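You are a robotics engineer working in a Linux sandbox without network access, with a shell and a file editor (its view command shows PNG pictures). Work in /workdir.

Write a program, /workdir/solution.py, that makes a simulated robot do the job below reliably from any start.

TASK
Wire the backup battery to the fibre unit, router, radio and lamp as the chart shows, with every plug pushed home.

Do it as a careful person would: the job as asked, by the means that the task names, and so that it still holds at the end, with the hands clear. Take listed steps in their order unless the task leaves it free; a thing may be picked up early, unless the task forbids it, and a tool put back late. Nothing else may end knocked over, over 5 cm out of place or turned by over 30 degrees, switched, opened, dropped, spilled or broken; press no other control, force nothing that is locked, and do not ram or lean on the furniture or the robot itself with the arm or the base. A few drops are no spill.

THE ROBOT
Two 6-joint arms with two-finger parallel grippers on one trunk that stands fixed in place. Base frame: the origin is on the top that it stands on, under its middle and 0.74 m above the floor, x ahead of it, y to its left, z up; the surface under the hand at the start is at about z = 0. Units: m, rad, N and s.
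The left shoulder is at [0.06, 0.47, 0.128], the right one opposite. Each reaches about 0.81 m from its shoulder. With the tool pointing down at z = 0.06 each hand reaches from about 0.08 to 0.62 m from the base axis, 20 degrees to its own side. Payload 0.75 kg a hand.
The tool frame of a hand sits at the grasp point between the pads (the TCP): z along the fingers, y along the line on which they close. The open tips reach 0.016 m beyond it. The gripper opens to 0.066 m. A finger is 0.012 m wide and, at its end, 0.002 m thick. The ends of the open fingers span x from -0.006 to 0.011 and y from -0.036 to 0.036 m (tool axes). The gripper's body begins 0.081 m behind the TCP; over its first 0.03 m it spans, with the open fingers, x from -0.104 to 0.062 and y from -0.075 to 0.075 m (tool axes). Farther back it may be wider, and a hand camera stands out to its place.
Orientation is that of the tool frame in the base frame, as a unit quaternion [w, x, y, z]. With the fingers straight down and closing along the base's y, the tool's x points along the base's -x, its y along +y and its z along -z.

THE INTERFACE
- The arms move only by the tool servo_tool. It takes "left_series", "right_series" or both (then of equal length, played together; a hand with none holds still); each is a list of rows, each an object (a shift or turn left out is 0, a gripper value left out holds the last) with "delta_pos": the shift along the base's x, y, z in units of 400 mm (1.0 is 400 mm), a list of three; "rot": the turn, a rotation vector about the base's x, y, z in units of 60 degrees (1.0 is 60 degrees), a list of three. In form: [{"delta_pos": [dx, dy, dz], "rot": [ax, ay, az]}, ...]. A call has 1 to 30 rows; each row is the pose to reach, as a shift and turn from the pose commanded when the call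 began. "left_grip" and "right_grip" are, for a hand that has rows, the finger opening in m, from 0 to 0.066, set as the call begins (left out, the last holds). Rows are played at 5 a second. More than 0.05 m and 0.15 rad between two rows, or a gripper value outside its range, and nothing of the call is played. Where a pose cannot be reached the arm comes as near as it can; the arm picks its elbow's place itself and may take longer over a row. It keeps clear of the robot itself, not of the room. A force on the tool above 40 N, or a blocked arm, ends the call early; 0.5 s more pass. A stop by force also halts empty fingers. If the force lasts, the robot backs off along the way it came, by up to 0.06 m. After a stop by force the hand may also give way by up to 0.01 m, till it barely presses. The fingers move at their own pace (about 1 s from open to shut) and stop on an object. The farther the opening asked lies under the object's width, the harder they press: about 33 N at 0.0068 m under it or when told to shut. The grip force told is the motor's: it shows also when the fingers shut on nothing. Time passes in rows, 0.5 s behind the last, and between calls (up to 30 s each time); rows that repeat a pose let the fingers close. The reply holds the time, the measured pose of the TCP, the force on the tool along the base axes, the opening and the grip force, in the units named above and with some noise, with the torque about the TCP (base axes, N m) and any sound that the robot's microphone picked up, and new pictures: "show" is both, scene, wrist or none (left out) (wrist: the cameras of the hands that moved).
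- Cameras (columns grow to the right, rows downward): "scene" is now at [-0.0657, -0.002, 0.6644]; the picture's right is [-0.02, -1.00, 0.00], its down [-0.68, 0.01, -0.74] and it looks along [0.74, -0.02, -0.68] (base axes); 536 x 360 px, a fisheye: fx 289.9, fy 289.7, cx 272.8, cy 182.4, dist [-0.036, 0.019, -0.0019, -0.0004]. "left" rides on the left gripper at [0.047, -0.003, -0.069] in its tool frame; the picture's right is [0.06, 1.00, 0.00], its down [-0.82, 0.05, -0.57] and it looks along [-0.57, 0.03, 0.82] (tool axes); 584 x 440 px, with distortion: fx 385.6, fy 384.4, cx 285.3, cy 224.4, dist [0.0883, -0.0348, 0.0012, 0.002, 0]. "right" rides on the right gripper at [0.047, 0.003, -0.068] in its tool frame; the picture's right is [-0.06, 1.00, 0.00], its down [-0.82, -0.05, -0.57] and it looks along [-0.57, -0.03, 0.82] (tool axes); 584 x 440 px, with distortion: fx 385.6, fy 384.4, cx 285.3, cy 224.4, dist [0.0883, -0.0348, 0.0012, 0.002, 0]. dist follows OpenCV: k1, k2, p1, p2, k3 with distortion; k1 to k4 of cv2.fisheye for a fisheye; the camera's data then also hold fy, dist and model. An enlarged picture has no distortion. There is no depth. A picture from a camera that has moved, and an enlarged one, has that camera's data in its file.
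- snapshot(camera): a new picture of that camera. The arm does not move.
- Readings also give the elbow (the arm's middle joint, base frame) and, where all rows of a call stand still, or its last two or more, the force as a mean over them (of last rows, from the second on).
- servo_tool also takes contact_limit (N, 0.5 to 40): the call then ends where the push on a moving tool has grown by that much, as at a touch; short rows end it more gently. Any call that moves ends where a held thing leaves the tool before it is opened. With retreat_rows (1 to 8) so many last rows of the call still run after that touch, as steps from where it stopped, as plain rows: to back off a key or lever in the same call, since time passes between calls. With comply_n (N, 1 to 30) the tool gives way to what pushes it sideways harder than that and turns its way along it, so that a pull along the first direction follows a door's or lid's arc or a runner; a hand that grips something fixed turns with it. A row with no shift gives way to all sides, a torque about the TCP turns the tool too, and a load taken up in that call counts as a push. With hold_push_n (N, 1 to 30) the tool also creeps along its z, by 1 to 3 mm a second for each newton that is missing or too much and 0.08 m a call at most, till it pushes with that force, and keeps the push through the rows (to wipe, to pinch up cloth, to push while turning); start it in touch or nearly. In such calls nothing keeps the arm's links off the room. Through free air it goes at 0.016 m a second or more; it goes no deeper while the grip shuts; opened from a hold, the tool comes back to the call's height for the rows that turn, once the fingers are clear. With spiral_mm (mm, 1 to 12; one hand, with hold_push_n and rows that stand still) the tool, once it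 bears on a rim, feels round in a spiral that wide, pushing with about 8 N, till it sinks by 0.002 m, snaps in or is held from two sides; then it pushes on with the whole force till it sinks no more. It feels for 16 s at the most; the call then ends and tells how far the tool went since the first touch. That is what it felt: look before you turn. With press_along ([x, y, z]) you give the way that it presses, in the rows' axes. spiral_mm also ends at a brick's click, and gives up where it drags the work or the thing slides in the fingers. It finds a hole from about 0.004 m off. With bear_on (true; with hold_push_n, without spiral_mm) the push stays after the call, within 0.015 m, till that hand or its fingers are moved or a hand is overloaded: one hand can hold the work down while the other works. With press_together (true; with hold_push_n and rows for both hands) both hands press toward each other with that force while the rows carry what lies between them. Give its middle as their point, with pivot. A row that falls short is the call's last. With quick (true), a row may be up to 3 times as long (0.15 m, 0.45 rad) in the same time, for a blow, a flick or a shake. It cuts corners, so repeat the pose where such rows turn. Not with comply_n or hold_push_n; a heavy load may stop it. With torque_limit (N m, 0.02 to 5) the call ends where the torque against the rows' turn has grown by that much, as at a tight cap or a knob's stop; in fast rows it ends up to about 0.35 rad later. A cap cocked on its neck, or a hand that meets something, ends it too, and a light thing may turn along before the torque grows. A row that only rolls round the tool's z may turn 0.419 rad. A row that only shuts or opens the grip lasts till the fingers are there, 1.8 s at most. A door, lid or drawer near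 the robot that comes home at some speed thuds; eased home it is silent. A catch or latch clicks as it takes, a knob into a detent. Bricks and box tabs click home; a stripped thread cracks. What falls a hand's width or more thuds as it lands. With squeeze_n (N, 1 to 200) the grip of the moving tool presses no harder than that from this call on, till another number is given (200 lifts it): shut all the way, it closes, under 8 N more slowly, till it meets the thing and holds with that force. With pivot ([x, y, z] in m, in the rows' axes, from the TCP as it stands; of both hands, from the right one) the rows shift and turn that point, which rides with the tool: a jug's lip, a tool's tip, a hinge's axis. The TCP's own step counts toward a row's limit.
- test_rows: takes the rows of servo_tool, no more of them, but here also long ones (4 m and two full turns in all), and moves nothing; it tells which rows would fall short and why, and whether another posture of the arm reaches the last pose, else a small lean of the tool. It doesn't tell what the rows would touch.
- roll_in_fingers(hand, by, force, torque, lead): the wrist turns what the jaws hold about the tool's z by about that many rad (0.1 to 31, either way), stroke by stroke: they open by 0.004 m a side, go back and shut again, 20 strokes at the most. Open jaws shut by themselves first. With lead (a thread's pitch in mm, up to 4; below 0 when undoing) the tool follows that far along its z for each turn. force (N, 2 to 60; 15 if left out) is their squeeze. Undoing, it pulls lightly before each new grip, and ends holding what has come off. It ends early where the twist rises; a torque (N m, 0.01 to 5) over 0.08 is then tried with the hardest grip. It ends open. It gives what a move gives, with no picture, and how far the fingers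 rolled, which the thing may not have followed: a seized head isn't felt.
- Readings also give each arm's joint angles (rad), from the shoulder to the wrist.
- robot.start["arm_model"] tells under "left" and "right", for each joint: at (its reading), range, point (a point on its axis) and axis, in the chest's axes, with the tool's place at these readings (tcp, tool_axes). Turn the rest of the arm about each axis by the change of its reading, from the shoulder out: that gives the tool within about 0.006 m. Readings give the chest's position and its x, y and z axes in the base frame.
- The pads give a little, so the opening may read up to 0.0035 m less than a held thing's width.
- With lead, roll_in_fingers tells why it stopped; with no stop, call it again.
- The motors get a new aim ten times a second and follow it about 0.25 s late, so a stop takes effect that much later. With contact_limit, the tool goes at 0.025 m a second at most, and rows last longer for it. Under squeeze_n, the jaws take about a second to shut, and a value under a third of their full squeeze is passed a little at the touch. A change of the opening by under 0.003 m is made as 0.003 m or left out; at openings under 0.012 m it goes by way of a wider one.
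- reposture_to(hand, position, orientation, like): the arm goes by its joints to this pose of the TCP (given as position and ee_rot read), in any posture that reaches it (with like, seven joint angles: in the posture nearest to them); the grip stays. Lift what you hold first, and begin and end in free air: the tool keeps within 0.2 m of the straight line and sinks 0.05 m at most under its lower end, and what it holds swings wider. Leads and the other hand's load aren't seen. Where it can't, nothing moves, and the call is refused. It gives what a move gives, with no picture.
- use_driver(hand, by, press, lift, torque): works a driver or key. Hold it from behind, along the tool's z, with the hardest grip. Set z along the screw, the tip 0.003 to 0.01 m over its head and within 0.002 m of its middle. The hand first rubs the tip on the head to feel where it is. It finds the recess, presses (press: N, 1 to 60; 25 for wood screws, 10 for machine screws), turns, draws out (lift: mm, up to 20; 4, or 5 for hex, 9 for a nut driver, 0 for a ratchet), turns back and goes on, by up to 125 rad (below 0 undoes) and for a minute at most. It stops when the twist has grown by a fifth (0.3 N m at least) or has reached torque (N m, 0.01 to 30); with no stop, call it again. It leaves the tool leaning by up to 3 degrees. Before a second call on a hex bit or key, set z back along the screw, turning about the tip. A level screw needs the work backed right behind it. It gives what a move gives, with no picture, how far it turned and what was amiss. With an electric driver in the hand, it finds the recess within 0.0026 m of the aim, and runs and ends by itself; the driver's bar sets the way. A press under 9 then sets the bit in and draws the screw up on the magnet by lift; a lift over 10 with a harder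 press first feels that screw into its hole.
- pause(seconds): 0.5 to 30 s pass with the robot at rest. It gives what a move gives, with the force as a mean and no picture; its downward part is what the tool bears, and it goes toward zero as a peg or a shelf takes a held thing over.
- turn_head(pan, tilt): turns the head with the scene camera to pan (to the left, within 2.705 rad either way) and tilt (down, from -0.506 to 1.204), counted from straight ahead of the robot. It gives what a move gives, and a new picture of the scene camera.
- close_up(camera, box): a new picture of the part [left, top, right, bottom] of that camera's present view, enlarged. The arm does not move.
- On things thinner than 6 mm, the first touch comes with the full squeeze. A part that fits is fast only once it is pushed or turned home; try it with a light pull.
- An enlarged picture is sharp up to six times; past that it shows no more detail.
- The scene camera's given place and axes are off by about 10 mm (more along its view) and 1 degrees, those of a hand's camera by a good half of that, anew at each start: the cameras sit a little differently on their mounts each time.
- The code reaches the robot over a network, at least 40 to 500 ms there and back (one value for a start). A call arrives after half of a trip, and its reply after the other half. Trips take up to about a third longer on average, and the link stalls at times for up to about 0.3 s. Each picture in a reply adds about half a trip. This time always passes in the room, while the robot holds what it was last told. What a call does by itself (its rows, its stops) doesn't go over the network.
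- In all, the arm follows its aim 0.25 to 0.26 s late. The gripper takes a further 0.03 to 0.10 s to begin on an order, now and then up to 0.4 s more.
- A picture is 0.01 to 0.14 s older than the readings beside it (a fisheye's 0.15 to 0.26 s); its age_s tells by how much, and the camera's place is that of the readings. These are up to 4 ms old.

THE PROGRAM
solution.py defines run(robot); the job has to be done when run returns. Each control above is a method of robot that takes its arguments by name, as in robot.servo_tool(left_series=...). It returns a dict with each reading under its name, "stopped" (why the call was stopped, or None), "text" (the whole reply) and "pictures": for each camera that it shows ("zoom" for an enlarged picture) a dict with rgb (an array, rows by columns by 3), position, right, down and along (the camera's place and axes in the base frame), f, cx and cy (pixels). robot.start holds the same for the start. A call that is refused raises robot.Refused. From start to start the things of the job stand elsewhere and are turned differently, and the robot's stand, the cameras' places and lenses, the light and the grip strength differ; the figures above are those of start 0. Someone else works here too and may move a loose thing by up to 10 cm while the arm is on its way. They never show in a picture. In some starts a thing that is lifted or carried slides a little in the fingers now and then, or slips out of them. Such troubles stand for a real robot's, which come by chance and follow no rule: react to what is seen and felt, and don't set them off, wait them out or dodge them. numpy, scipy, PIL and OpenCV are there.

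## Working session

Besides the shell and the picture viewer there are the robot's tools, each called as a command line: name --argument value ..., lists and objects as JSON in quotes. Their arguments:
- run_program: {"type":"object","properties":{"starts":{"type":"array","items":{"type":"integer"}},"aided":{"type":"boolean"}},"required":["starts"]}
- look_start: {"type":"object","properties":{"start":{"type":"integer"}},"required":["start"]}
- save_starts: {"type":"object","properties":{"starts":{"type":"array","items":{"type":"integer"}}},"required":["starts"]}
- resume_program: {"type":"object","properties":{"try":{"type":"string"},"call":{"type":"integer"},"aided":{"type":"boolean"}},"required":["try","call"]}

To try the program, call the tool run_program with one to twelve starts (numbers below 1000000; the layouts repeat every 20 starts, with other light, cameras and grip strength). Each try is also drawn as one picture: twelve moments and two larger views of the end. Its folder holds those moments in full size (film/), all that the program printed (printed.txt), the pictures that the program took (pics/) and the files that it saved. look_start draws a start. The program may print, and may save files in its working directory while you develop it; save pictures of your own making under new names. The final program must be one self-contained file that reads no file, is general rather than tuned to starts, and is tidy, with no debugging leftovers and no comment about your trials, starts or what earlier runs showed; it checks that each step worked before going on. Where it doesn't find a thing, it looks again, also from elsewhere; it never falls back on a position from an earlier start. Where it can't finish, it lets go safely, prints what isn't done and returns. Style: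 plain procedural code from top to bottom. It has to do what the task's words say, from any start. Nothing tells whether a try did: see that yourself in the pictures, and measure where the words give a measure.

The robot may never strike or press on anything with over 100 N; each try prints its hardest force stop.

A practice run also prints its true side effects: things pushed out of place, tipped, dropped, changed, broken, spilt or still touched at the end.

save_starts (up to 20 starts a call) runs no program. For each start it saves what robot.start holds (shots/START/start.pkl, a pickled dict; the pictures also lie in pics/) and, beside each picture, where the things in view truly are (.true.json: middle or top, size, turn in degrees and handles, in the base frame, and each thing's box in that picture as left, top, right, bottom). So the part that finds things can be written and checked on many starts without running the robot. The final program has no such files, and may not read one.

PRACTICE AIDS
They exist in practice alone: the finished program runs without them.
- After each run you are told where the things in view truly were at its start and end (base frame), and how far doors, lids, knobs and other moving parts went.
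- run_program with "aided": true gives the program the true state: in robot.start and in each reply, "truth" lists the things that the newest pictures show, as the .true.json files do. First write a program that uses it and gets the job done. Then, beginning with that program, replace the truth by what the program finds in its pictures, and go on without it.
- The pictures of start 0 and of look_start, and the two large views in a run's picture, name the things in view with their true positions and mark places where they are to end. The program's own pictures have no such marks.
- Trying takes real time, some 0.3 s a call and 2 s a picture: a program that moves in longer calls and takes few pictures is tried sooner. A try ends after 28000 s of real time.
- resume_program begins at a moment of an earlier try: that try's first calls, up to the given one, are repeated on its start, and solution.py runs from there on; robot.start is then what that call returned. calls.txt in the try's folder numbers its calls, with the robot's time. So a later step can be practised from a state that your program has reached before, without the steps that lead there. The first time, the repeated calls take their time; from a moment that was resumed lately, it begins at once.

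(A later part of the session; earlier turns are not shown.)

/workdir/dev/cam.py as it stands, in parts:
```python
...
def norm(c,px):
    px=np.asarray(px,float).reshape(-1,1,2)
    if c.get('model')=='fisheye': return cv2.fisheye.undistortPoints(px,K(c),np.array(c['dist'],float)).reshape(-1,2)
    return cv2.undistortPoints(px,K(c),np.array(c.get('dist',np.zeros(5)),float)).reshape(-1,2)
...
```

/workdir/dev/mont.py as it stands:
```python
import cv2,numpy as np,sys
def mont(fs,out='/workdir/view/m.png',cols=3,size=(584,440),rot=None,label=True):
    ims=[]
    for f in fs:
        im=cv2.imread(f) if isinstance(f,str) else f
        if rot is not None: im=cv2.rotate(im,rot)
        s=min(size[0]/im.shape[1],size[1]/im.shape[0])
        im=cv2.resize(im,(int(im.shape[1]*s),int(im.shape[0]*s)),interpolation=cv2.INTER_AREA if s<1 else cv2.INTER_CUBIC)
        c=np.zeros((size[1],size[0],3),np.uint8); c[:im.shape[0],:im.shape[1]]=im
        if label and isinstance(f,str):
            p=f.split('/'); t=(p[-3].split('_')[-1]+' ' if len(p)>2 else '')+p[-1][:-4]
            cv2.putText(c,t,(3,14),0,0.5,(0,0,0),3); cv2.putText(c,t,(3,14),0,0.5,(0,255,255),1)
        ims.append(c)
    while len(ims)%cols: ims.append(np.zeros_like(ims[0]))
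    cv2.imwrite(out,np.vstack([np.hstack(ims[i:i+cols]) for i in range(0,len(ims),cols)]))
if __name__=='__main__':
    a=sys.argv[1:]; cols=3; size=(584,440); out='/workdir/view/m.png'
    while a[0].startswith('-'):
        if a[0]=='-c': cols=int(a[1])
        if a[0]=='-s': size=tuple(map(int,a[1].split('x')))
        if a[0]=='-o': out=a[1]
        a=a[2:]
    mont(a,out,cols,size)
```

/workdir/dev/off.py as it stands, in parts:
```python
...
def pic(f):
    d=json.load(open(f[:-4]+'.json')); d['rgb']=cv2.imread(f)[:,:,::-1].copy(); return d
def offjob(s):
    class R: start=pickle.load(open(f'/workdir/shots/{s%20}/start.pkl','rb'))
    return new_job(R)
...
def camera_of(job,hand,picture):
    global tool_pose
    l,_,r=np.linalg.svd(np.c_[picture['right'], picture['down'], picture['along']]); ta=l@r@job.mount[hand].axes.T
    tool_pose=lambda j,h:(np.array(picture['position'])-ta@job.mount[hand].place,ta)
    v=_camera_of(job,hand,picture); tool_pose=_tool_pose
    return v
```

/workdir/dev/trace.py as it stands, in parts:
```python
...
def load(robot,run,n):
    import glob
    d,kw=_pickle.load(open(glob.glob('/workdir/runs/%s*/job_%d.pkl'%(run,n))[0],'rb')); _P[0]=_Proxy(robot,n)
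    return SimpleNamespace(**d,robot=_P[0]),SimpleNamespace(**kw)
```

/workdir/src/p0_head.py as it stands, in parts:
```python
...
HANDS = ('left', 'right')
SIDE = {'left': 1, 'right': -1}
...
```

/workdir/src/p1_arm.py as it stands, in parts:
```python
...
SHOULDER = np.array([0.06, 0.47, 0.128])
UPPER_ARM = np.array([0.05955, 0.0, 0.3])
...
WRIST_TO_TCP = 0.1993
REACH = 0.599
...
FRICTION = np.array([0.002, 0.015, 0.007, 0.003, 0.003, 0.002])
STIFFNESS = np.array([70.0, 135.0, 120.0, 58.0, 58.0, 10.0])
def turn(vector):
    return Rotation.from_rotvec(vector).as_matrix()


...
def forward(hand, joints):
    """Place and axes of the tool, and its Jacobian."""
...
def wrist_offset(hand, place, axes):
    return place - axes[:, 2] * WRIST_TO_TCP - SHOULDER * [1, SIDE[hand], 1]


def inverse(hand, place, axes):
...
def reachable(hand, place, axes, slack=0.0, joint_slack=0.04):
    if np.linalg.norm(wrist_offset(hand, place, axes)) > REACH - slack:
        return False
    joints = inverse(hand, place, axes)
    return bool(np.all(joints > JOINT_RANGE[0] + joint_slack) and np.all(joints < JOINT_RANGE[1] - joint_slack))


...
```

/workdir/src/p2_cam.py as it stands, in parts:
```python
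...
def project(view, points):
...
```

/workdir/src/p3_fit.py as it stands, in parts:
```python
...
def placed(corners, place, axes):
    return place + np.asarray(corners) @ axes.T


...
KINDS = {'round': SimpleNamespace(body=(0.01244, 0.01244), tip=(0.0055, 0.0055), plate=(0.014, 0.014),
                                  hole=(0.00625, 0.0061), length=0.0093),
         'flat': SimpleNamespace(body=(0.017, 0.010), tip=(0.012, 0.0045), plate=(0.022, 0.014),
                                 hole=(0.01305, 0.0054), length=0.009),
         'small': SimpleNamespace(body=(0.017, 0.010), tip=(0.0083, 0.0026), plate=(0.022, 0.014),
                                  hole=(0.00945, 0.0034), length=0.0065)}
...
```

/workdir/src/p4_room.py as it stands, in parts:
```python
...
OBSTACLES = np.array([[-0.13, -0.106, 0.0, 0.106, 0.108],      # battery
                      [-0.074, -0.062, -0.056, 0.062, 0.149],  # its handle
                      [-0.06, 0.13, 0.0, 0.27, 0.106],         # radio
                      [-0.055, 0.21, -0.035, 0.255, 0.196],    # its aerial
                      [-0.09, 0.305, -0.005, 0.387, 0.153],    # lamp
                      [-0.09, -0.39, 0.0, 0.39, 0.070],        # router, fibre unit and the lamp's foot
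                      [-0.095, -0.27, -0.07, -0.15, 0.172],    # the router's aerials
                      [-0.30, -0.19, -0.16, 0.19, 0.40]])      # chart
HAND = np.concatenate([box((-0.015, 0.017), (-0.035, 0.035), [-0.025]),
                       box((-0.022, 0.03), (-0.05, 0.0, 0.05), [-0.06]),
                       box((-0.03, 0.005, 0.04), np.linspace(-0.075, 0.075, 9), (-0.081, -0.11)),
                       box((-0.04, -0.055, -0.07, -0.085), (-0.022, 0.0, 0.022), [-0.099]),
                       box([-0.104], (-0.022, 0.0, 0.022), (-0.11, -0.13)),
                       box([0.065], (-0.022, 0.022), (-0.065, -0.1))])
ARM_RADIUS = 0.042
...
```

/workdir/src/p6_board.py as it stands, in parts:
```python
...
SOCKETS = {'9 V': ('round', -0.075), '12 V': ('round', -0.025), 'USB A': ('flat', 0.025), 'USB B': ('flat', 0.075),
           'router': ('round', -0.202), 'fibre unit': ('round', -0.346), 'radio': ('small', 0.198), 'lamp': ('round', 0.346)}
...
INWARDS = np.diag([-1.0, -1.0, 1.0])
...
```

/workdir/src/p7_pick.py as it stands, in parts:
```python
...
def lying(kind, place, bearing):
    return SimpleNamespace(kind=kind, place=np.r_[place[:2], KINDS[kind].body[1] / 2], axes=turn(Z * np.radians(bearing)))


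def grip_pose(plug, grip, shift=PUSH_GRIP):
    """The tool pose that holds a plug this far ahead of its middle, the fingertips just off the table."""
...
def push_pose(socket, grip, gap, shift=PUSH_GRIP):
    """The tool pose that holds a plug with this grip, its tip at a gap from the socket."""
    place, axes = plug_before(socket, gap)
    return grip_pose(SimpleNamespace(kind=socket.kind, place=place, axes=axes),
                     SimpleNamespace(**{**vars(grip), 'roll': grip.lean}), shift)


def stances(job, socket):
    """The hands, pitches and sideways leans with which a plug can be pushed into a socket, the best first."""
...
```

View /workdir/view/m.png

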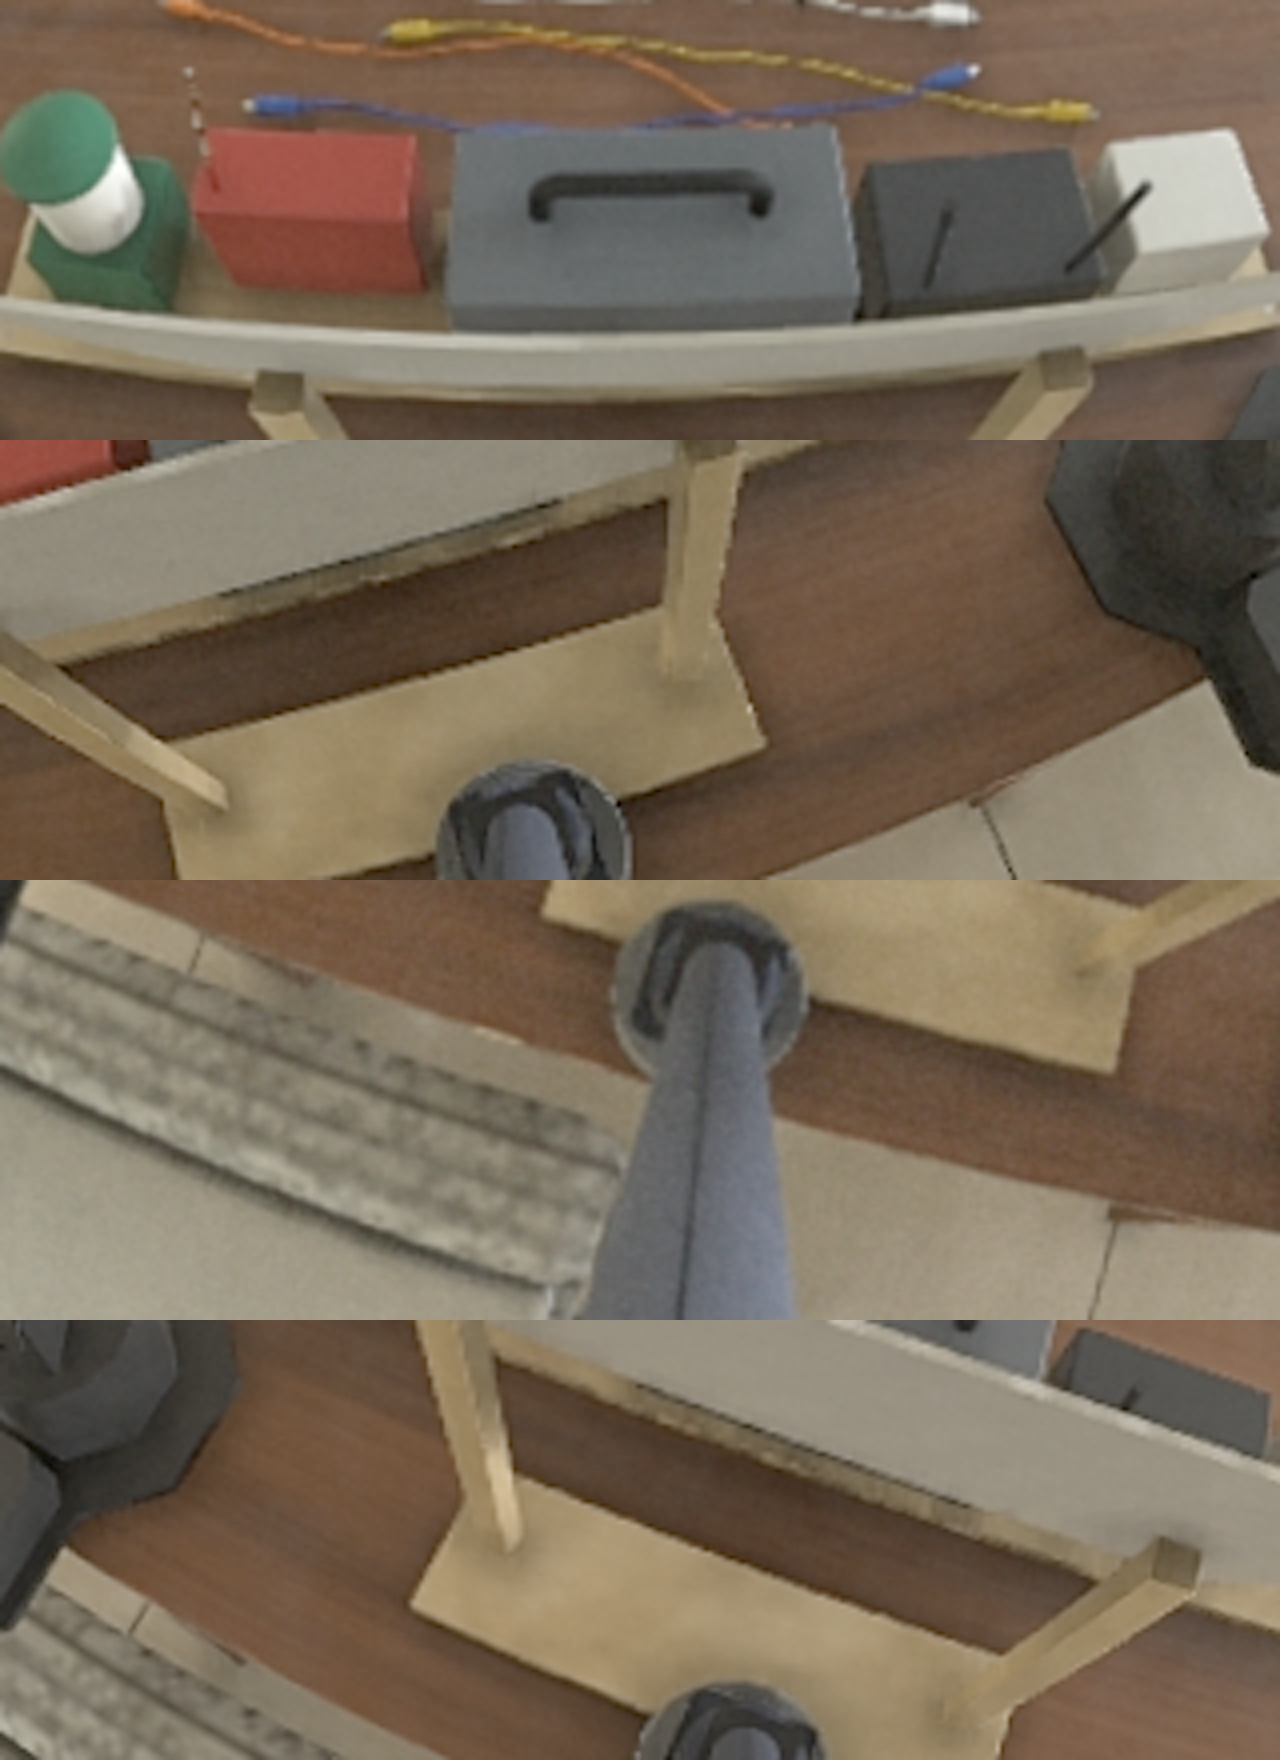

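```bash
cd /workdir; cat > dev/t19.py <<'E'
exec(open('/workdir/dev/off.py').read())
from scipy.optimize import least_squares
d=pickle.load(open('runs/023_start0/job.pkl','rb')); job=offjob(0); job.mount=d['mount']; job.board=d['board']
v=camera_of(job,'left',pic('runs/024_start0/pics/059_left.png'))
s=pic('shots/0/pics/000_scene.png'); R=np.c_[s['right'],s['down'],s['along']]
def sp(p):
    l=(p-np.array(s['position']))@R
    return cv2.fisheye.projectPoints(l.reshape(1,1,3),np.zeros(3),np.zeros(3),np.array([[s['f'],0,s['cx']],[0,s['fy'],s['cy']],[0,0,1]]),np.array(s['dist']))[0].ravel()
B=lambda q: placed(q,job.board.place,job.board.axes)
for q,px in (([0,0.105,0.106],(455,128)),([0,-0.105,0.106],(835,128)),([0,0.268,0.104],(205,130)),([0,0.128,0.104],(415,135))):
    print(sp(B(q))-(np.array(px)/4+[120,215]-0.375))
off=np.mean([sp(B(q))-(np.array(px)/4+[120,215]-0.375) for q,px in (([0,0.105,0.106],(455,128)),([0,-0.105,0.106],(835,128)),([0,0.268,0.104],(205,130)),([0,0.128,0.104],(415,135)))],0)
for name,a,b in (('radio tip',(340,1215),(188,70)),('router a',(952,1170),(1148,185)),('router b',(868,1168),(948,205))):
    r=least_squares(lambda q: np.r_[project(v,B(q))-(np.array(a)-[0,880])/2,3*(sp(B(q))-off-(np.array(b)/4+[120,215]-0.375))],[-0.05,0.1,0.15]); print(name,r.x,r.fun)
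r=least_squares(lambda q: sp(B([*q,0.104]))-off-(np.array((215,190))/4+[120,215]-0.375),[0,0]); print('radio foot',r.x)
# distances of the forearm from the aerial's tip in run 024
for tip in ([-0.045,0.229,0.223],):
  for name,pl,bear,grip in (('stop',[0.3869,0.0205],-159.4,(18,0)),('short',[0.3809,0.0252],-159.4,(18,0)),('ok',[0.4119,-0.0239],-99.3,(18,0))):
    for h in (0,0.06):
        g=SimpleNamespace(hand='left',facing=180,pitch=grip[0],roll=grip[1]); p,a=grip_pose(lying('flat',np.array(pl),bear),g); p=p-a[:,2]*h+Z*(0.007 if name=='short' else 0)
        q=inverse('left',p,a); sh=SHOULDER; w=p-a[:,2]*WRIST_TO_TCP; e=sh+turn(-Z*q[0])@turn(Y*q[1])@UPPER_ARM
        L=np.linspace(e,w,301); dd=np.linalg.norm(L-B(tip),axis=1); print(name,h,dd.min(),dd.argmin(),B(tip)-L[dd.argmin()],'elbow',e)
E
python3 dev/t19.py
```

```text
[0.189 1.146]
[-5.278 -0.644]
[-2.703 -0.466]
[ 0.611 -0.204]
radio tip [-0.046  0.229  0.223] [-1.659  0.205  1.973 -0.531]
router a [-0.085 -0.277  0.147] [ 1.53   1.331 -0.369  0.973]
router b [-0.089 -0.155  0.156] [-1.462 -1.048  0.427 -0.876]
radio foot [-0.044  0.25 ]
stop 0 0.028159261958506425 62 [-0.017 -0.012 -0.019] elbow [0.249 0.263 0.251]
stop 0.06 0.036385052513126355 51 [-0.021 -0.023 -0.019] elbow [0.259 0.265 0.238]
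short 0 0.03614980081057885 71 [-0.018 -0.01  -0.03 ] elbow [0.244 0.268 0.264]
short 0.06 0.04808039078713995 60 [-0.021 -0.022 -0.037] elbow [0.253 0.271 0.257]
ok 0 0.03532769343571322 81 [-0.011  0.001 -0.034] elbow [0.234 0.265 0.274]
ok 0.06 0.0696577637278198 97 [-0.018 -0.005 -0.067] elbow [0.227 0.282 0.302]
```

```bash
cd /workdir; python3 - <<'E'
import re
s=open('src/p4_room.py').read()
s=s.replace("""                      [-0.055, 0.21, -0.035, 0.255, 0.196],    # its aerial
""","""                      [-0.05, 0.236, -0.041, 0.254, 0.17],     # its aerial
                      [-0.05, 0.224, -0.042, 0.238, 0.226],    # and the aerial's tip
""").replace("[-0.095, -0.27, -0.07, -0.15, 0.172],  ","[-0.095, -0.275, -0.075, -0.15, 0.162],")
open('src/p4_room.py','w').write(s)
E
sed -n 1,16p src/p4_room.py
cat > dev/t20.py <<'E'
exec(open('/workdir/dev/off.py').read())
job=offjob(0)
for x,y,yaw in ((0.318,-0.023,0),(0.27,-0.08,0),(0.27,0.035,0),(0.335,-0.08,0),(0.335,0.035,0),(0.30,-0.05,3),(0.30,0.0,-3)):
    job.board=SimpleNamespace(place=np.array([x,y,0]),axes=turn(Z*np.radians(yaw))); print('--',x,y,yaw)
    for name,(kind,across) in SOCKETS.items():
        s=SimpleNamespace(name=name,kind=kind,axes=job.board.axes@INWARDS,place=placed([0,across,0.040],job.board.place,job.board.axes))
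        print('  ',name,' '.join('%s%d/%d'%(g.hand[0],g.pitch,g.lean) for g in stances(job,s)))
E
python3 dev/t20.py; python3 - <<'E'
import pickle
for s in range(10):
    d=pickle.load(open('/workdir/runs/019_start%d/board.pkl'%s,'rb')); print(s,str(d)[:150])
E
```

```text
# ---------------------------------------------------------------- keeping clear of the things on the board

# Boxes in the board's frame (its origin lies under the middle of the battery's face): x from, y from, x to, y to, top.
OBSTACLES = np.array([[-0.13, -0.106, 0.0, 0.106, 0.108],      # battery
                      [-0.074, -0.062, -0.056, 0.062, 0.149],  # its handle
                      [-0.06, 0.13, 0.0, 0.27, 0.106],         # radio
                      [-0.05, 0.236, -0.041, 0.254, 0.17],     # its aerial
                      [-0.05, 0.224, -0.042, 0.238, 0.226],    # and the aerial's tip
                      [-0.09, 0.305, -0.005, 0.387, 0.153],    # lamp
                      [-0.09, -0.39, 0.0, 0.39, 0.070],        # router, fibre unit and the lamp's foot
                      [-0.095, -0.275, -0.075, -0.15, 0.162],  # the router's aerials
                      [-0.30, -0.19, -0.16, 0.19, 0.40]])      # chart
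HAND = np.concatenate([box((-0.015, 0.017), (-0.035, 0.035), [-0.025]),
                       box((-0.022, 0.03), (-0.05, 0.0, 0.05), [-0.06]),
                       box((-0.03, 0.005, 0.04), np.linspace(-0.075, 0.075, 9), (-0.081, -0.11)),
                       box((-0.04, -0.055, -0.07, -0.085), (-0.022, 0.0, 0.022), [-0.099]),
-- 0.318 -0.023 0
   9 V r18/0 r14/0 r22/0 r11/0 r26/0 r30/0 r34/0
   12 V r18/0 r14/0 r22/0 r11/0 r26/0 r30/0 r34/0
   USB A l14/0 r14/0 l11/0 r11/0 l8/0 r8/0
   USB B l18/0 l14/0 l22/0 l11/0 l26/0 l8/0
   router r18/0 r14/0 r22/0 r11/0 r26/0 r8/0 r30/0 r34/0
   fibre unit r18/0 r14/0 r22/0 r11/0 r26/0 r8/0 r30/0 r5/0 r34/0 r2/0
   radio l26/0 l30/0 l34/0
   lamp l18/0 l22/0 l26/0 l30/0 l34/0
-- 0.27 -0.08 0
   9 V r18/0 r14/0 r22/0 r11/0 r26/0 r30/0 r34/0
   12 V r18/0 r14/0 r22/0 r11/0 r26/0 r30/0 r34/0
   USB A r18/0 r14/0 r22/0 r11/0 r26/0 r8/0 r30/0 r34/0
   USB B l18/0 r18/0 l14/0 r14/0 l22/0 r22/0 l11/0 r11/0 l26/0 r26/0 l8/0 r8/0 r30/0
   router r18/0 r14/0 r22/0 r11/0 r26/0 r8/0 r30/0 r34/0
   fibre unit r18/-10 r14/-10 r22/-10 r11/-10 r26/-10 r8/-10 r30/-10 r34/-10
   radio l26/0 l30/0 l34/0
   lamp l18/0 l22/0 l26/0 l30/0 l34/0
-- 0.27 0.035 0
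   9 V r18/0 r14/0 r22/0 l11/0 r11/0 r26/0 r30/0 r34/0
   12 V l18/0 r18/0 l14/0 r14/0 l22/0 r22/0 l11/0 r11/0 l26/0 r26/0
   USB A l18/0 l14/0 l22/0 l11/0 l26/0 l8/0 l30/0 l34/0
   USB B l18/0 l14/0 l22/0 l11/0 l26/0 l8/0 l30/0 l34/0
   router r18/0 r14/0 r22/0 r11/0 r26/0 r8/0 r30/0 r34/0
   fibre unit r18/0 r14/0 r22/0 r11/0 r26/0 r8/0 r30/0 r5/0 r34/0 r2/0
   radio l26/0 l30/0 l34/0
   lamp l18/0 l22/0 l26/0 l30/0 l34/0
-- 0.335 -0.08 0
   9 V r18/0 r14/0 r22/0 r11/0 r26/0 r30/0 r34/0
   12 V r18/0 r14/0 r22/0 r11/0 r26/0 r30/0 r34/0
   USB A r18/0 r22/0 r26/0 r30/0
   USB B 
   router r18/0 r14/0 r22/0 r11/0 r26/0 r8/0 r30/0 r34/0
   fibre unit r18/-10 r14/-10 r22/-10 r11/-10 r26/-10 r8/-10 r30/-10 r34/-10
   radio l26/0 l30/0 l34/0
   lamp l18/0 l22/0 l26/0 l30/0 l34/0
-- 0.335 0.035 0
   9 V r18/0 r14/0 r22/0 r11/0
   12 V l14/0 l11/0
   USB A l18/0 l14/0 l22/0 l11/0 l26/0 l8/0
   USB B l18/0 l14/0 l22/0 l11/0 l26/0 l8/0 l30/0 l34/0
   router r18/0 r14/0 r22/0 r11/0 r26/0 r8/0 r30/0 r34/0
   fibre unit r18/0 r14/0 r22/0 r11/0 r26/0 r8/0 r30/0 r5/0 r34/0 r2/0
   radio l26/0 l30/0 l34/0
   lamp l18/0 l22/0 l26/0
-- 0.3 -0.05 3
   9 V r18/0 r14/0 r22/0 r11/0 r26/0 r30/0 r34/0
   12 V r18/0 r14/0 r22/0 r11/0 r26/0 r30/0 r34/0
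   USB A r18/0 r14/0 r22/0 r11/0 r26/0 l8/0 r8/0
   USB B l18/0 l14/0 l22/0 l11/0 l26/0 l8/0 l30/0 l34/0
   router r18/0 r14/0 r22/0 r11/0 r26/0 r8/0 r30/0 r34/0
   fibre unit r5/0 r2/0
   radio l26/0 l30/0 l34/0
   lamp l18/0 l22/0 l26/0 l30/0 l34/0
-- 0.3 0.0 -3
   9 V r18/0 r14/0 r22/0 r11/0 r26/0 r30/0 r34/0
   12 V r18/0 r14/0 r22/0 r11/0 r26/0 r30/0 r34/0
   USB A l18/0 l14/0 l22/0 l11/0 r11/0 l8/0 r8/0
   USB B l18/0 l14/0 l22/0 l11/0 l26/0 l8/0 l30/0 l34/0
   router r18/0 r14/0 r22/0 r11/0 r26/0 r8/0 r30/0 r34/0
   fibre unit r18/0 r14/0 r22/0 r11/0 r26/0 r8/0 r30/0 r5/0 r34/0 r2/0
   radio l26/0 l30/0 l34/0
   lamp l18/0 l22/0 l26/0 l30/0 l34/0
0 [ 0.32380144 -0.02319186  0.03820753]
1 [0.31577789 0.03163596 0.04596051]
2 [ 0.31992436 -0.0665362   0.06895661]
3 [0.31647198 0.02374312 0.063325  ]
4 [ 0.26866153 -0.00518439  0.01773017]
5 [ 0.32830162 -0.06166055  0.04748457]
6 [0.31797386 0.02972123 0.04150123]
7 [0.31372621 0.0287714  0.05288866]
8 [0.32034071 0.02954751 0.04188424]
9 [0.31557565 0.0282531  0.04767616]
```

```bash
cd /workdir; cat > dev/t20.py <<'E'
exec(open('/workdir/dev/off.py').read())
job=offjob(0)
def why(job,hand,place,axes):
    if np.linalg.norm(wrist_offset(hand,place,axes))>REACH-0.004: return 'reach%.0f'%(1000*(np.linalg.norm(wrist_offset(hand,place,axes))-REACH))
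    joints=inverse(hand,place,axes)
    if not reachable(hand,place,axes,0.004,0.1): return 'joint%s'%np.round(joints,2)
    shoulder, wrist = SHOULDER * [1, SIDE[hand], 1], place - axes[:, 2] * WRIST_TO_TCP
    elbow = shoulder + turn(-Z * SIDE[hand] * joints[0]) @ turn(Y * joints[1]) @ UPPER_ARM
    links = np.r_[np.linspace(shoulder, elbow, 10), np.linspace(elbow, wrist, 14), np.linspace(wrist, place, 6)[1:3]]
    points = (np.r_[placed(HAND, place, axes), links] - job.board.place) @ job.board.axes
    room = np.r_[0.002 + 0.06 * np.linalg.norm(HAND, axis=1), np.full(len(links), ARM_RADIUS)]
    beyond = np.maximum(points[:, None] - OBSTACLES[:, 2:], 0)
    beyond[..., :2] = np.maximum(beyond[..., :2], OBSTACLES[:, :2] - points[:, None, :2])
    d=np.linalg.norm(beyond,axis=2)-room[:,None]; i,j=np.unravel_index(d.argmin(),d.shape)
    return 'ob%d %s %.0f'%(j,HAND[i] if i<len(HAND) else 'link%d'%(i-len(HAND)),d.min()*1000)
if __name__=='__main__':
  for x,y,name in ((0.325,-0.065,'USB B'),(0.335,-0.08,'USB B'),(0.318,-0.023,'radio'),(0.318,-0.023,'lamp'),(0.27,-0.08,'fibre unit'),(0.325,-0.065,'fibre unit'),(0.318,0.03,'12 V')):
    job.board=SimpleNamespace(place=np.array([x,y,0]),axes=np.eye(3)); print('--',x,y,name)
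    kind,across=SOCKETS[name]
    s=SimpleNamespace(name=name,kind=kind,axes=job.board.axes@INWARDS,place=placed([0,across,0.040],job.board.place,job.board.axes))
    for p in (2,5,8,11,14,18,22,26):
        print('  ',p,[why(job,h,*push_pose(s,SimpleNamespace(hand=h,facing=180,pitch=p,roll=0,lean=0),g)) for h in HANDS for g in (-KINDS[kind].length,0.008) if s.place[1]*SIDE[h]>-0.05])
E
python3 dev/t20.py
```

```text
-- 0.325 -0.065 USB B
   2 ['ob1 [-0.085  0.022 -0.099] -5', 'ob1 [-0.085  0.022 -0.099] -2', 'ob8 link8 -21', 'ob8 link8 -16']
   5 ['ob0 [-0.015  0.035 -0.025] -1', 'ob1 [-0.085  0.022 -0.099] 6', 'ob8 link8 -18', 'ob8 link8 -11']
   8 ['ob0 [-0.015  0.035 -0.025] 1', 'ob4 link15 0', 'ob8 link8 -13', 'ob8 link8 -6']
   11 ['ob4 link15 3', 'ob4 link15 -6', 'ob8 link8 -9', 'reach-0']
   14 ['ob4 link15 -4', 'ob4 link14 -14', 'reach-4', 'reach6']
   18 ['ob4 link14 -13', 'reach-2', 'reach4', 'reach14']
   22 ['ob4 link14 -25', 'reach6', 'reach11', 'reach21']
   26 ['reach3', 'reach14', 'reach18', 'reach29']
-- 0.335 -0.08 USB B
   2 ['ob1 [-0.085  0.022 -0.099] -5', 'ob4 link16 -3', 'ob8 link8 -31', 'ob8 link8 -25']
   5 ['ob0 [-0.015  0.035 -0.025] -1', 'ob4 link15 -11', 'ob8 link8 -27', 'ob8 link8 -20']
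   8 ['ob4 link15 -7', 'ob4 link15 -20', 'ob8 link8 -23', 'ob8 link8 -14']
   11 ['ob4 link15 -16', 'reach2', 'ob8 link8 -17', 'ob8 link7 -12']
   14 ['reach-2', 'reach8', 'ob8 link7 -13', 'reach-0']
   18 ['reach5', 'reach16', 'reach-2', 'reach8']
   22 ['reach13', 'reach23', 'reach5', 'reach16']
   26 ['reach20', 'reach31', 'reach13', 'reach24']
-- 0.318 -0.023 radio
   2 ['ob4 [-0.07  -0.022 -0.099] -5', 'ob4 [-0.085 -0.022 -0.099] -6']
   5 ['ob4 [-0.07  -0.022 -0.099] -5', 'ob4 [-0.085 -0.022 -0.099] -6']
   8 ['ob4 [-0.085 -0.022 -0.099] -5', 'ob4 [-0.104 -0.022 -0.13 ] -7']
   11 ['ob4 [-0.085 -0.022 -0.099] -6', 'ob4 [-0.104 -0.022 -0.13 ] -8']
   14 ['ob4 [-0.104 -0.022 -0.13 ] -8', 'ob4 [-0.104 -0.022 -0.11 ] -7']
   18 ['ob4 [-0.104 -0.022 -0.13 ] -7', 'ob4 [-0.104 -0.022 -0.11 ] 0']
   22 ['ob4 [-0.104 -0.022 -0.11 ] -3', 'ob4 [-0.104 -0.022 -0.11 ] 11']
   26 ['ob4 [-0.104 -0.022 -0.11 ] 7', 'ob4 [-0.104 -0.022 -0.11 ] 22']
-- 0.318 -0.023 lamp
   2 ['ob5 link25 -12', 'ob5 [-0.085 -0.022 -0.099] -10']
   5 ['ob5 [-0.04  -0.022 -0.099] -9', 'ob5 [-0.055 -0.022 -0.099] -8']
   8 ['ob5 [-0.04  -0.022 -0.099] -7', 'ob5 [-0.055 -0.022 -0.099] -5']
   11 ['ob5 [-0.04   0.022 -0.099] -5', 'ob5 [-0.055  0.022 -0.099] -1']
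   14 ['ob5 [-0.055 -0.022 -0.099] -1', 'ob5 [-0.07  -0.022 -0.099] 2']
   18 ['ob5 [-0.055 -0.022 -0.099] 2', 'ob5 [-0.07  -0.022 -0.099] 6']
   22 ['ob5 [-0.055 -0.022 -0.099] 7', 'ob5 [-0.07  -0.022 -0.099] 13']
   26 ['ob5 [-0.07  -0.022 -0.099] 11', 'ob5 [-0.085 -0.022 -0.099] 18']
-- 0.27 -0.08 fibre unit
   2 ['joint[ 0.19 -0.2   2.43  0.01  0.94 -2.96]', 'joint[ 0.17 -0.14  2.37  0.01  0.95 -2.97]']
   5 ['joint[ 0.18 -0.16  2.39  0.02  1.   -2.97]', 'joint[ 0.17 -0.11  2.34  0.02  1.   -2.98]']
   8 ['joint[ 0.17 -0.13  2.36  0.03  1.05 -2.99]', 'joint[ 0.16 -0.07  2.3   0.03  1.05 -3.  ]']
   11 ['joint[ 0.16 -0.09  2.32  0.04  1.1  -3.  ]', 'joint[ 0.15 -0.04  2.26  0.03  1.11 -3.  ]']
   14 ['joint[ 0.16 -0.05  2.29  0.04  1.15 -3.01]', 'joint[ 0.15 -0.    2.23  0.04  1.16 -3.01]']
   18 ['joint[ 0.15 -0.    2.24  0.05  1.21 -3.02]', 'joint[ 0.14  0.05  2.18  0.05  1.23 -3.02]']
   22 ['joint[ 0.14  0.05  2.2   0.06  1.28 -3.02]', 'joint[ 0.14  0.09  2.14  0.05  1.29 -3.03]']
   26 ['joint[ 0.14  0.1   2.16  0.06  1.34 -3.03]', 'joint[ 0.13  0.14  2.09  0.06  1.36 -3.04]']
-- 0.325 -0.065 fibre unit
   2 ['ob6 [-0.015  0.035 -0.025] 1', 'joint[ 0.19  0.03  2.17  0.01  0.98 -2.95]']
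   5 ['joint[ 0.2   0.01  2.2   0.02  1.02 -2.96]', 'joint[ 0.18  0.06  2.13  0.02  1.04 -2.97]']
   8 ['joint[ 0.19  0.04  2.16  0.03  1.08 -2.97]', 'joint[ 0.18  0.09  2.09  0.03  1.09 -2.98]']
   11 ['joint[ 0.18  0.08  2.12  0.04  1.14 -2.98]', 'joint[ 0.17  0.12  2.05  0.04  1.15 -2.99]']
   14 ['joint[ 0.18  0.11  2.08  0.05  1.19 -2.99]', 'joint[ 0.17  0.16  2.01  0.04  1.21 -2.99]']
   18 ['joint[ 0.17  0.16  2.03  0.05  1.27 -3.  ]', 'joint[ 0.16  0.2   1.96  0.05  1.29 -3.  ]']
   22 ['joint[ 0.16  0.2   1.98  0.06  1.34 -3.  ]', 'joint[ 0.16  0.25  1.91  0.06  1.36 -3.01]']
   26 ['joint[ 0.16  0.25  1.93  0.07  1.41 -3.01]', 'joint[ 0.15  0.3   1.86  0.07  1.43 -3.02]']
-- 0.318 0.03 12 V
   2 ['ob1 [-0.085 -0.022 -0.099] -7', 'ob1 [-0.085 -0.022 -0.099] -2', 'ob1 [-0.085 -0.022 -0.099] -7', 'ob1 [-0.085 -0.022 -0.099] -2']
   5 ['ob0 [-0.022 -0.05  -0.06 ] -2', 'ob1 [-0.085 -0.022 -0.099] 5', 'ob0 [-0.022 -0.05  -0.06 ] -2', 'ob1 [-0.085 -0.022 -0.099] 5']
   8 ['ob0 [-0.022 -0.05  -0.06 ] -0', 'ob1 [-0.085 -0.022 -0.099] 13', 'ob0 [-0.022 -0.05  -0.06 ] -0', 'ob1 [-0.085 -0.022 -0.099] 13']
   11 ['ob0 [-0.015  0.035 -0.025] 2', 'ob0 [-0.022 -0.05  -0.06 ] 18', 'ob0 [-0.015  0.035 -0.025] 2', 'ob0 [-0.022 -0.05  -0.06 ] 18']
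   14 ['ob0 [-0.015 -0.035 -0.025] 5', 'ob4 link11 8', 'ob0 [-0.015 -0.035 -0.025] 5', 'reach-2']
   18 ['ob0 [-0.015 -0.035 -0.025] 7', 'reach-3', 'ob0 [-0.015 -0.035 -0.025] 7', 'reach5']
   22 ['ob4 link11 -2', 'reach5', 'reach2', 'reach13']
   26 ['reach2', 'reach12', 'reach10', 'reach20']
```

```bash
cd /workdir; cat > dev/t19.py <<'E'
exec(open('/workdir/dev/off.py').read())
from scipy.optimize import least_squares
d=pickle.load(open('runs/023_start0/job.pkl','rb')); job=offjob(0); job.mount=d['mount']; job.board=d['board']
v=camera_of(job,'left',pic('runs/024_start0/pics/059_left.png'))
B=lambda q: placed(q,job.board.place,job.board.axes)
px=(np.array([(268,1050),(818,1150),(718,1480),(222,1607)])-[0,880])/2
for p in px:
    r=least_squares(lambda q: project(v,B([-0.19-0.36*(q[1]-0.26),q[0],q[1]]))-p,[0,0.25]); print(r.x, -0.19-0.36*(r.x[1]-0.26))
s=pic('shots/0/pics/000_scene.png'); R=np.c_[s['right'],s['down'],s['along']]
def sp(p):
    l=(p-np.array(s['position']))@R
    return cv2.fisheye.projectPoints(l.reshape(1,1,3),np.zeros(3),np.zeros(3),np.array([[s['f'],0,s['cx']],[0,s['fy'],s['cy']],[0,0,1]]),np.array(s['dist']))[0].ravel()
for a,b in ((px[3],(92,287)),(px[2],(466,283))):
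    r=least_squares(lambda q: np.r_[project(v,B(q))-a,(sp(B(q))-[-2,0]-b)],[-0.2,0.1,0.35]); print(r.x,r.fun)
E
python3 dev/t19.py; ls runs/019_start5/pics/*left.png; grep -n "chart" runs/019_start5/printed.txt | head -3
```

```text
[0.211 0.145] -0.14855551535648362
[-0.189  0.132] -0.14375892969585488
[-0.193  0.393] -0.23803724249523792
[0.203 0.401] -0.24076056759760317
[-0.276  0.198  0.418] [-6.107  5.667  9.644  2.626]
[-0.264 -0.213  0.393] [-4.941 -4.267  1.528 -4.365]
runs/019_start5/pics/000_left.png
runs/019_start5/pics/006_left.png
runs/019_start5/pics/009_left.png
runs/019_start5/pics/012_left.png
runs/019_start5/pics/015_left.png
runs/019_start5/pics/017_left.png
runs/019_start5/pics/020_left.png
```

```bash
cd /workdir; python3 - <<'E'
s=open('src/p4_room.py').read()
s=s.replace("""                      [-0.30, -0.19, -0.16, 0.19, 0.40]])      # chart
""","""                      [-0.30, -0.21, -0.14, 0.21, 0.20],       # the chart, which leans back, in four steps
                      [-0.30, -0.21, -0.16, 0.21, 0.26],
                      [-0.30, -0.21, -0.182, 0.21, 0.32],
                      [-0.30, -0.21, -0.204, 0.21, 0.41]])
""")
open('src/p4_room.py','w').write(s)
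E
python3 dev/t20.py | head -20; cat > /tmp/x.py <<'E'
exec(open('/workdir/dev/off.py').read())
job=offjob(0); job.board=SimpleNamespace(place=np.array([0.325,-0.065,0]),axes=np.eye(3))
s=SimpleNamespace(name='',kind='flat',axes=INWARDS,place=placed([0,0.075,0.040],job.board.place,job.board.axes))
for h in HANDS:
  for p in (8,11):
    pl,a=push_pose(s,SimpleNamespace(hand=h,facing=180,pitch=p,roll=0,lean=0),-0.009); q=inverse(h,pl,a); sh=SHOULDER*[1,SIDE[h],1]
    e=sh+turn(-Z*SIDE[h]*q[0])@turn(Y*q[1])@UPPER_ARM; J=forward(h,q)[2]; way=np.sign(np.linalg.solve(J,[-1,0,0,0,0,0]))
    print(h,p,'elbow',e-job.board.place,'friction reading',np.linalg.solve(J.T,FRICTION*way*STIFFNESS)[:3], q)
E
python3 /tmp/x.py
```

```text
-- 0.325 -0.065 USB B
   2 ['ob1 [-0.085  0.022 -0.099] -5', 'ob1 [-0.085  0.022 -0.099] -2', 'ob9 link8 -25', 'ob9 link7 -22']
   5 ['ob0 [-0.015  0.035 -0.025] -1', 'ob1 [-0.085  0.022 -0.099] 6', 'ob9 link7 -22', 'ob9 link7 -21']
   8 ['ob0 [-0.015  0.035 -0.025] 1', 'ob4 link15 0', 'ob9 link7 -22', 'ob9 link7 -19']
   11 ['ob4 link15 3', 'ob4 link15 -6', 'ob9 link7 -21', 'reach-0']
   14 ['ob4 link15 -4', 'ob4 link14 -14', 'reach-4', 'reach6']
   18 ['ob4 link14 -13', 'reach-2', 'reach4', 'reach14']
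   22 ['ob4 link14 -25', 'reach6', 'reach11', 'reach21']
   26 ['reach3', 'reach14', 'reach18', 'reach29']
-- 0.335 -0.08 USB B
   2 ['ob1 [-0.085  0.022 -0.099] -5', 'ob4 link16 -3', 'ob9 link7 -29', 'ob9 link7 -32']
   5 ['ob0 [-0.015  0.035 -0.025] -1', 'ob4 link15 -11', 'ob9 link7 -31', 'ob9 link7 -32']
   8 ['ob4 link15 -7', 'ob4 link15 -20', 'ob9 link7 -32', 'ob9 link7 -30']
   11 ['ob4 link15 -16', 'reach2', 'ob9 link7 -31', 'ob9 link7 -26']
   14 ['reach-2', 'reach8', 'ob9 link7 -28', 'reach-0']
   18 ['reach5', 'reach16', 'reach-2', 'reach8']
   22 ['reach13', 'reach23', 'reach5', 'reach16']
   26 ['reach20', 'reach31', 'reach13', 'reach24']
-- 0.318 -0.023 radio
   2 ['ob4 [-0.07  -0.022 -0.099] -5', 'ob4 [-0.085 -0.022 -0.099] -6']
left 8 elbow [-0.121  0.321  0.293] friction reading [-10.609  15.145  -0.721] [ 0.979  0.805  0.91   0.116  1.505 -2.175]
left 11 elbow [-0.115  0.319  0.284] friction reading [-11.701  16.155  -0.975] [ 0.962  0.838  0.853  0.157  1.561 -2.19 ]
right 8 elbow [-0.118 -0.177  0.268] friction reading [-13.305 -20.013  -1.879] [ 0.998  0.898  0.735  0.117  1.585 -2.146]
right 11 elbow [-0.111 -0.174  0.257] friction reading [-15.665 -22.822  -2.557] [ 0.982  0.939  0.661  0.16   1.648 -2.156]
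```

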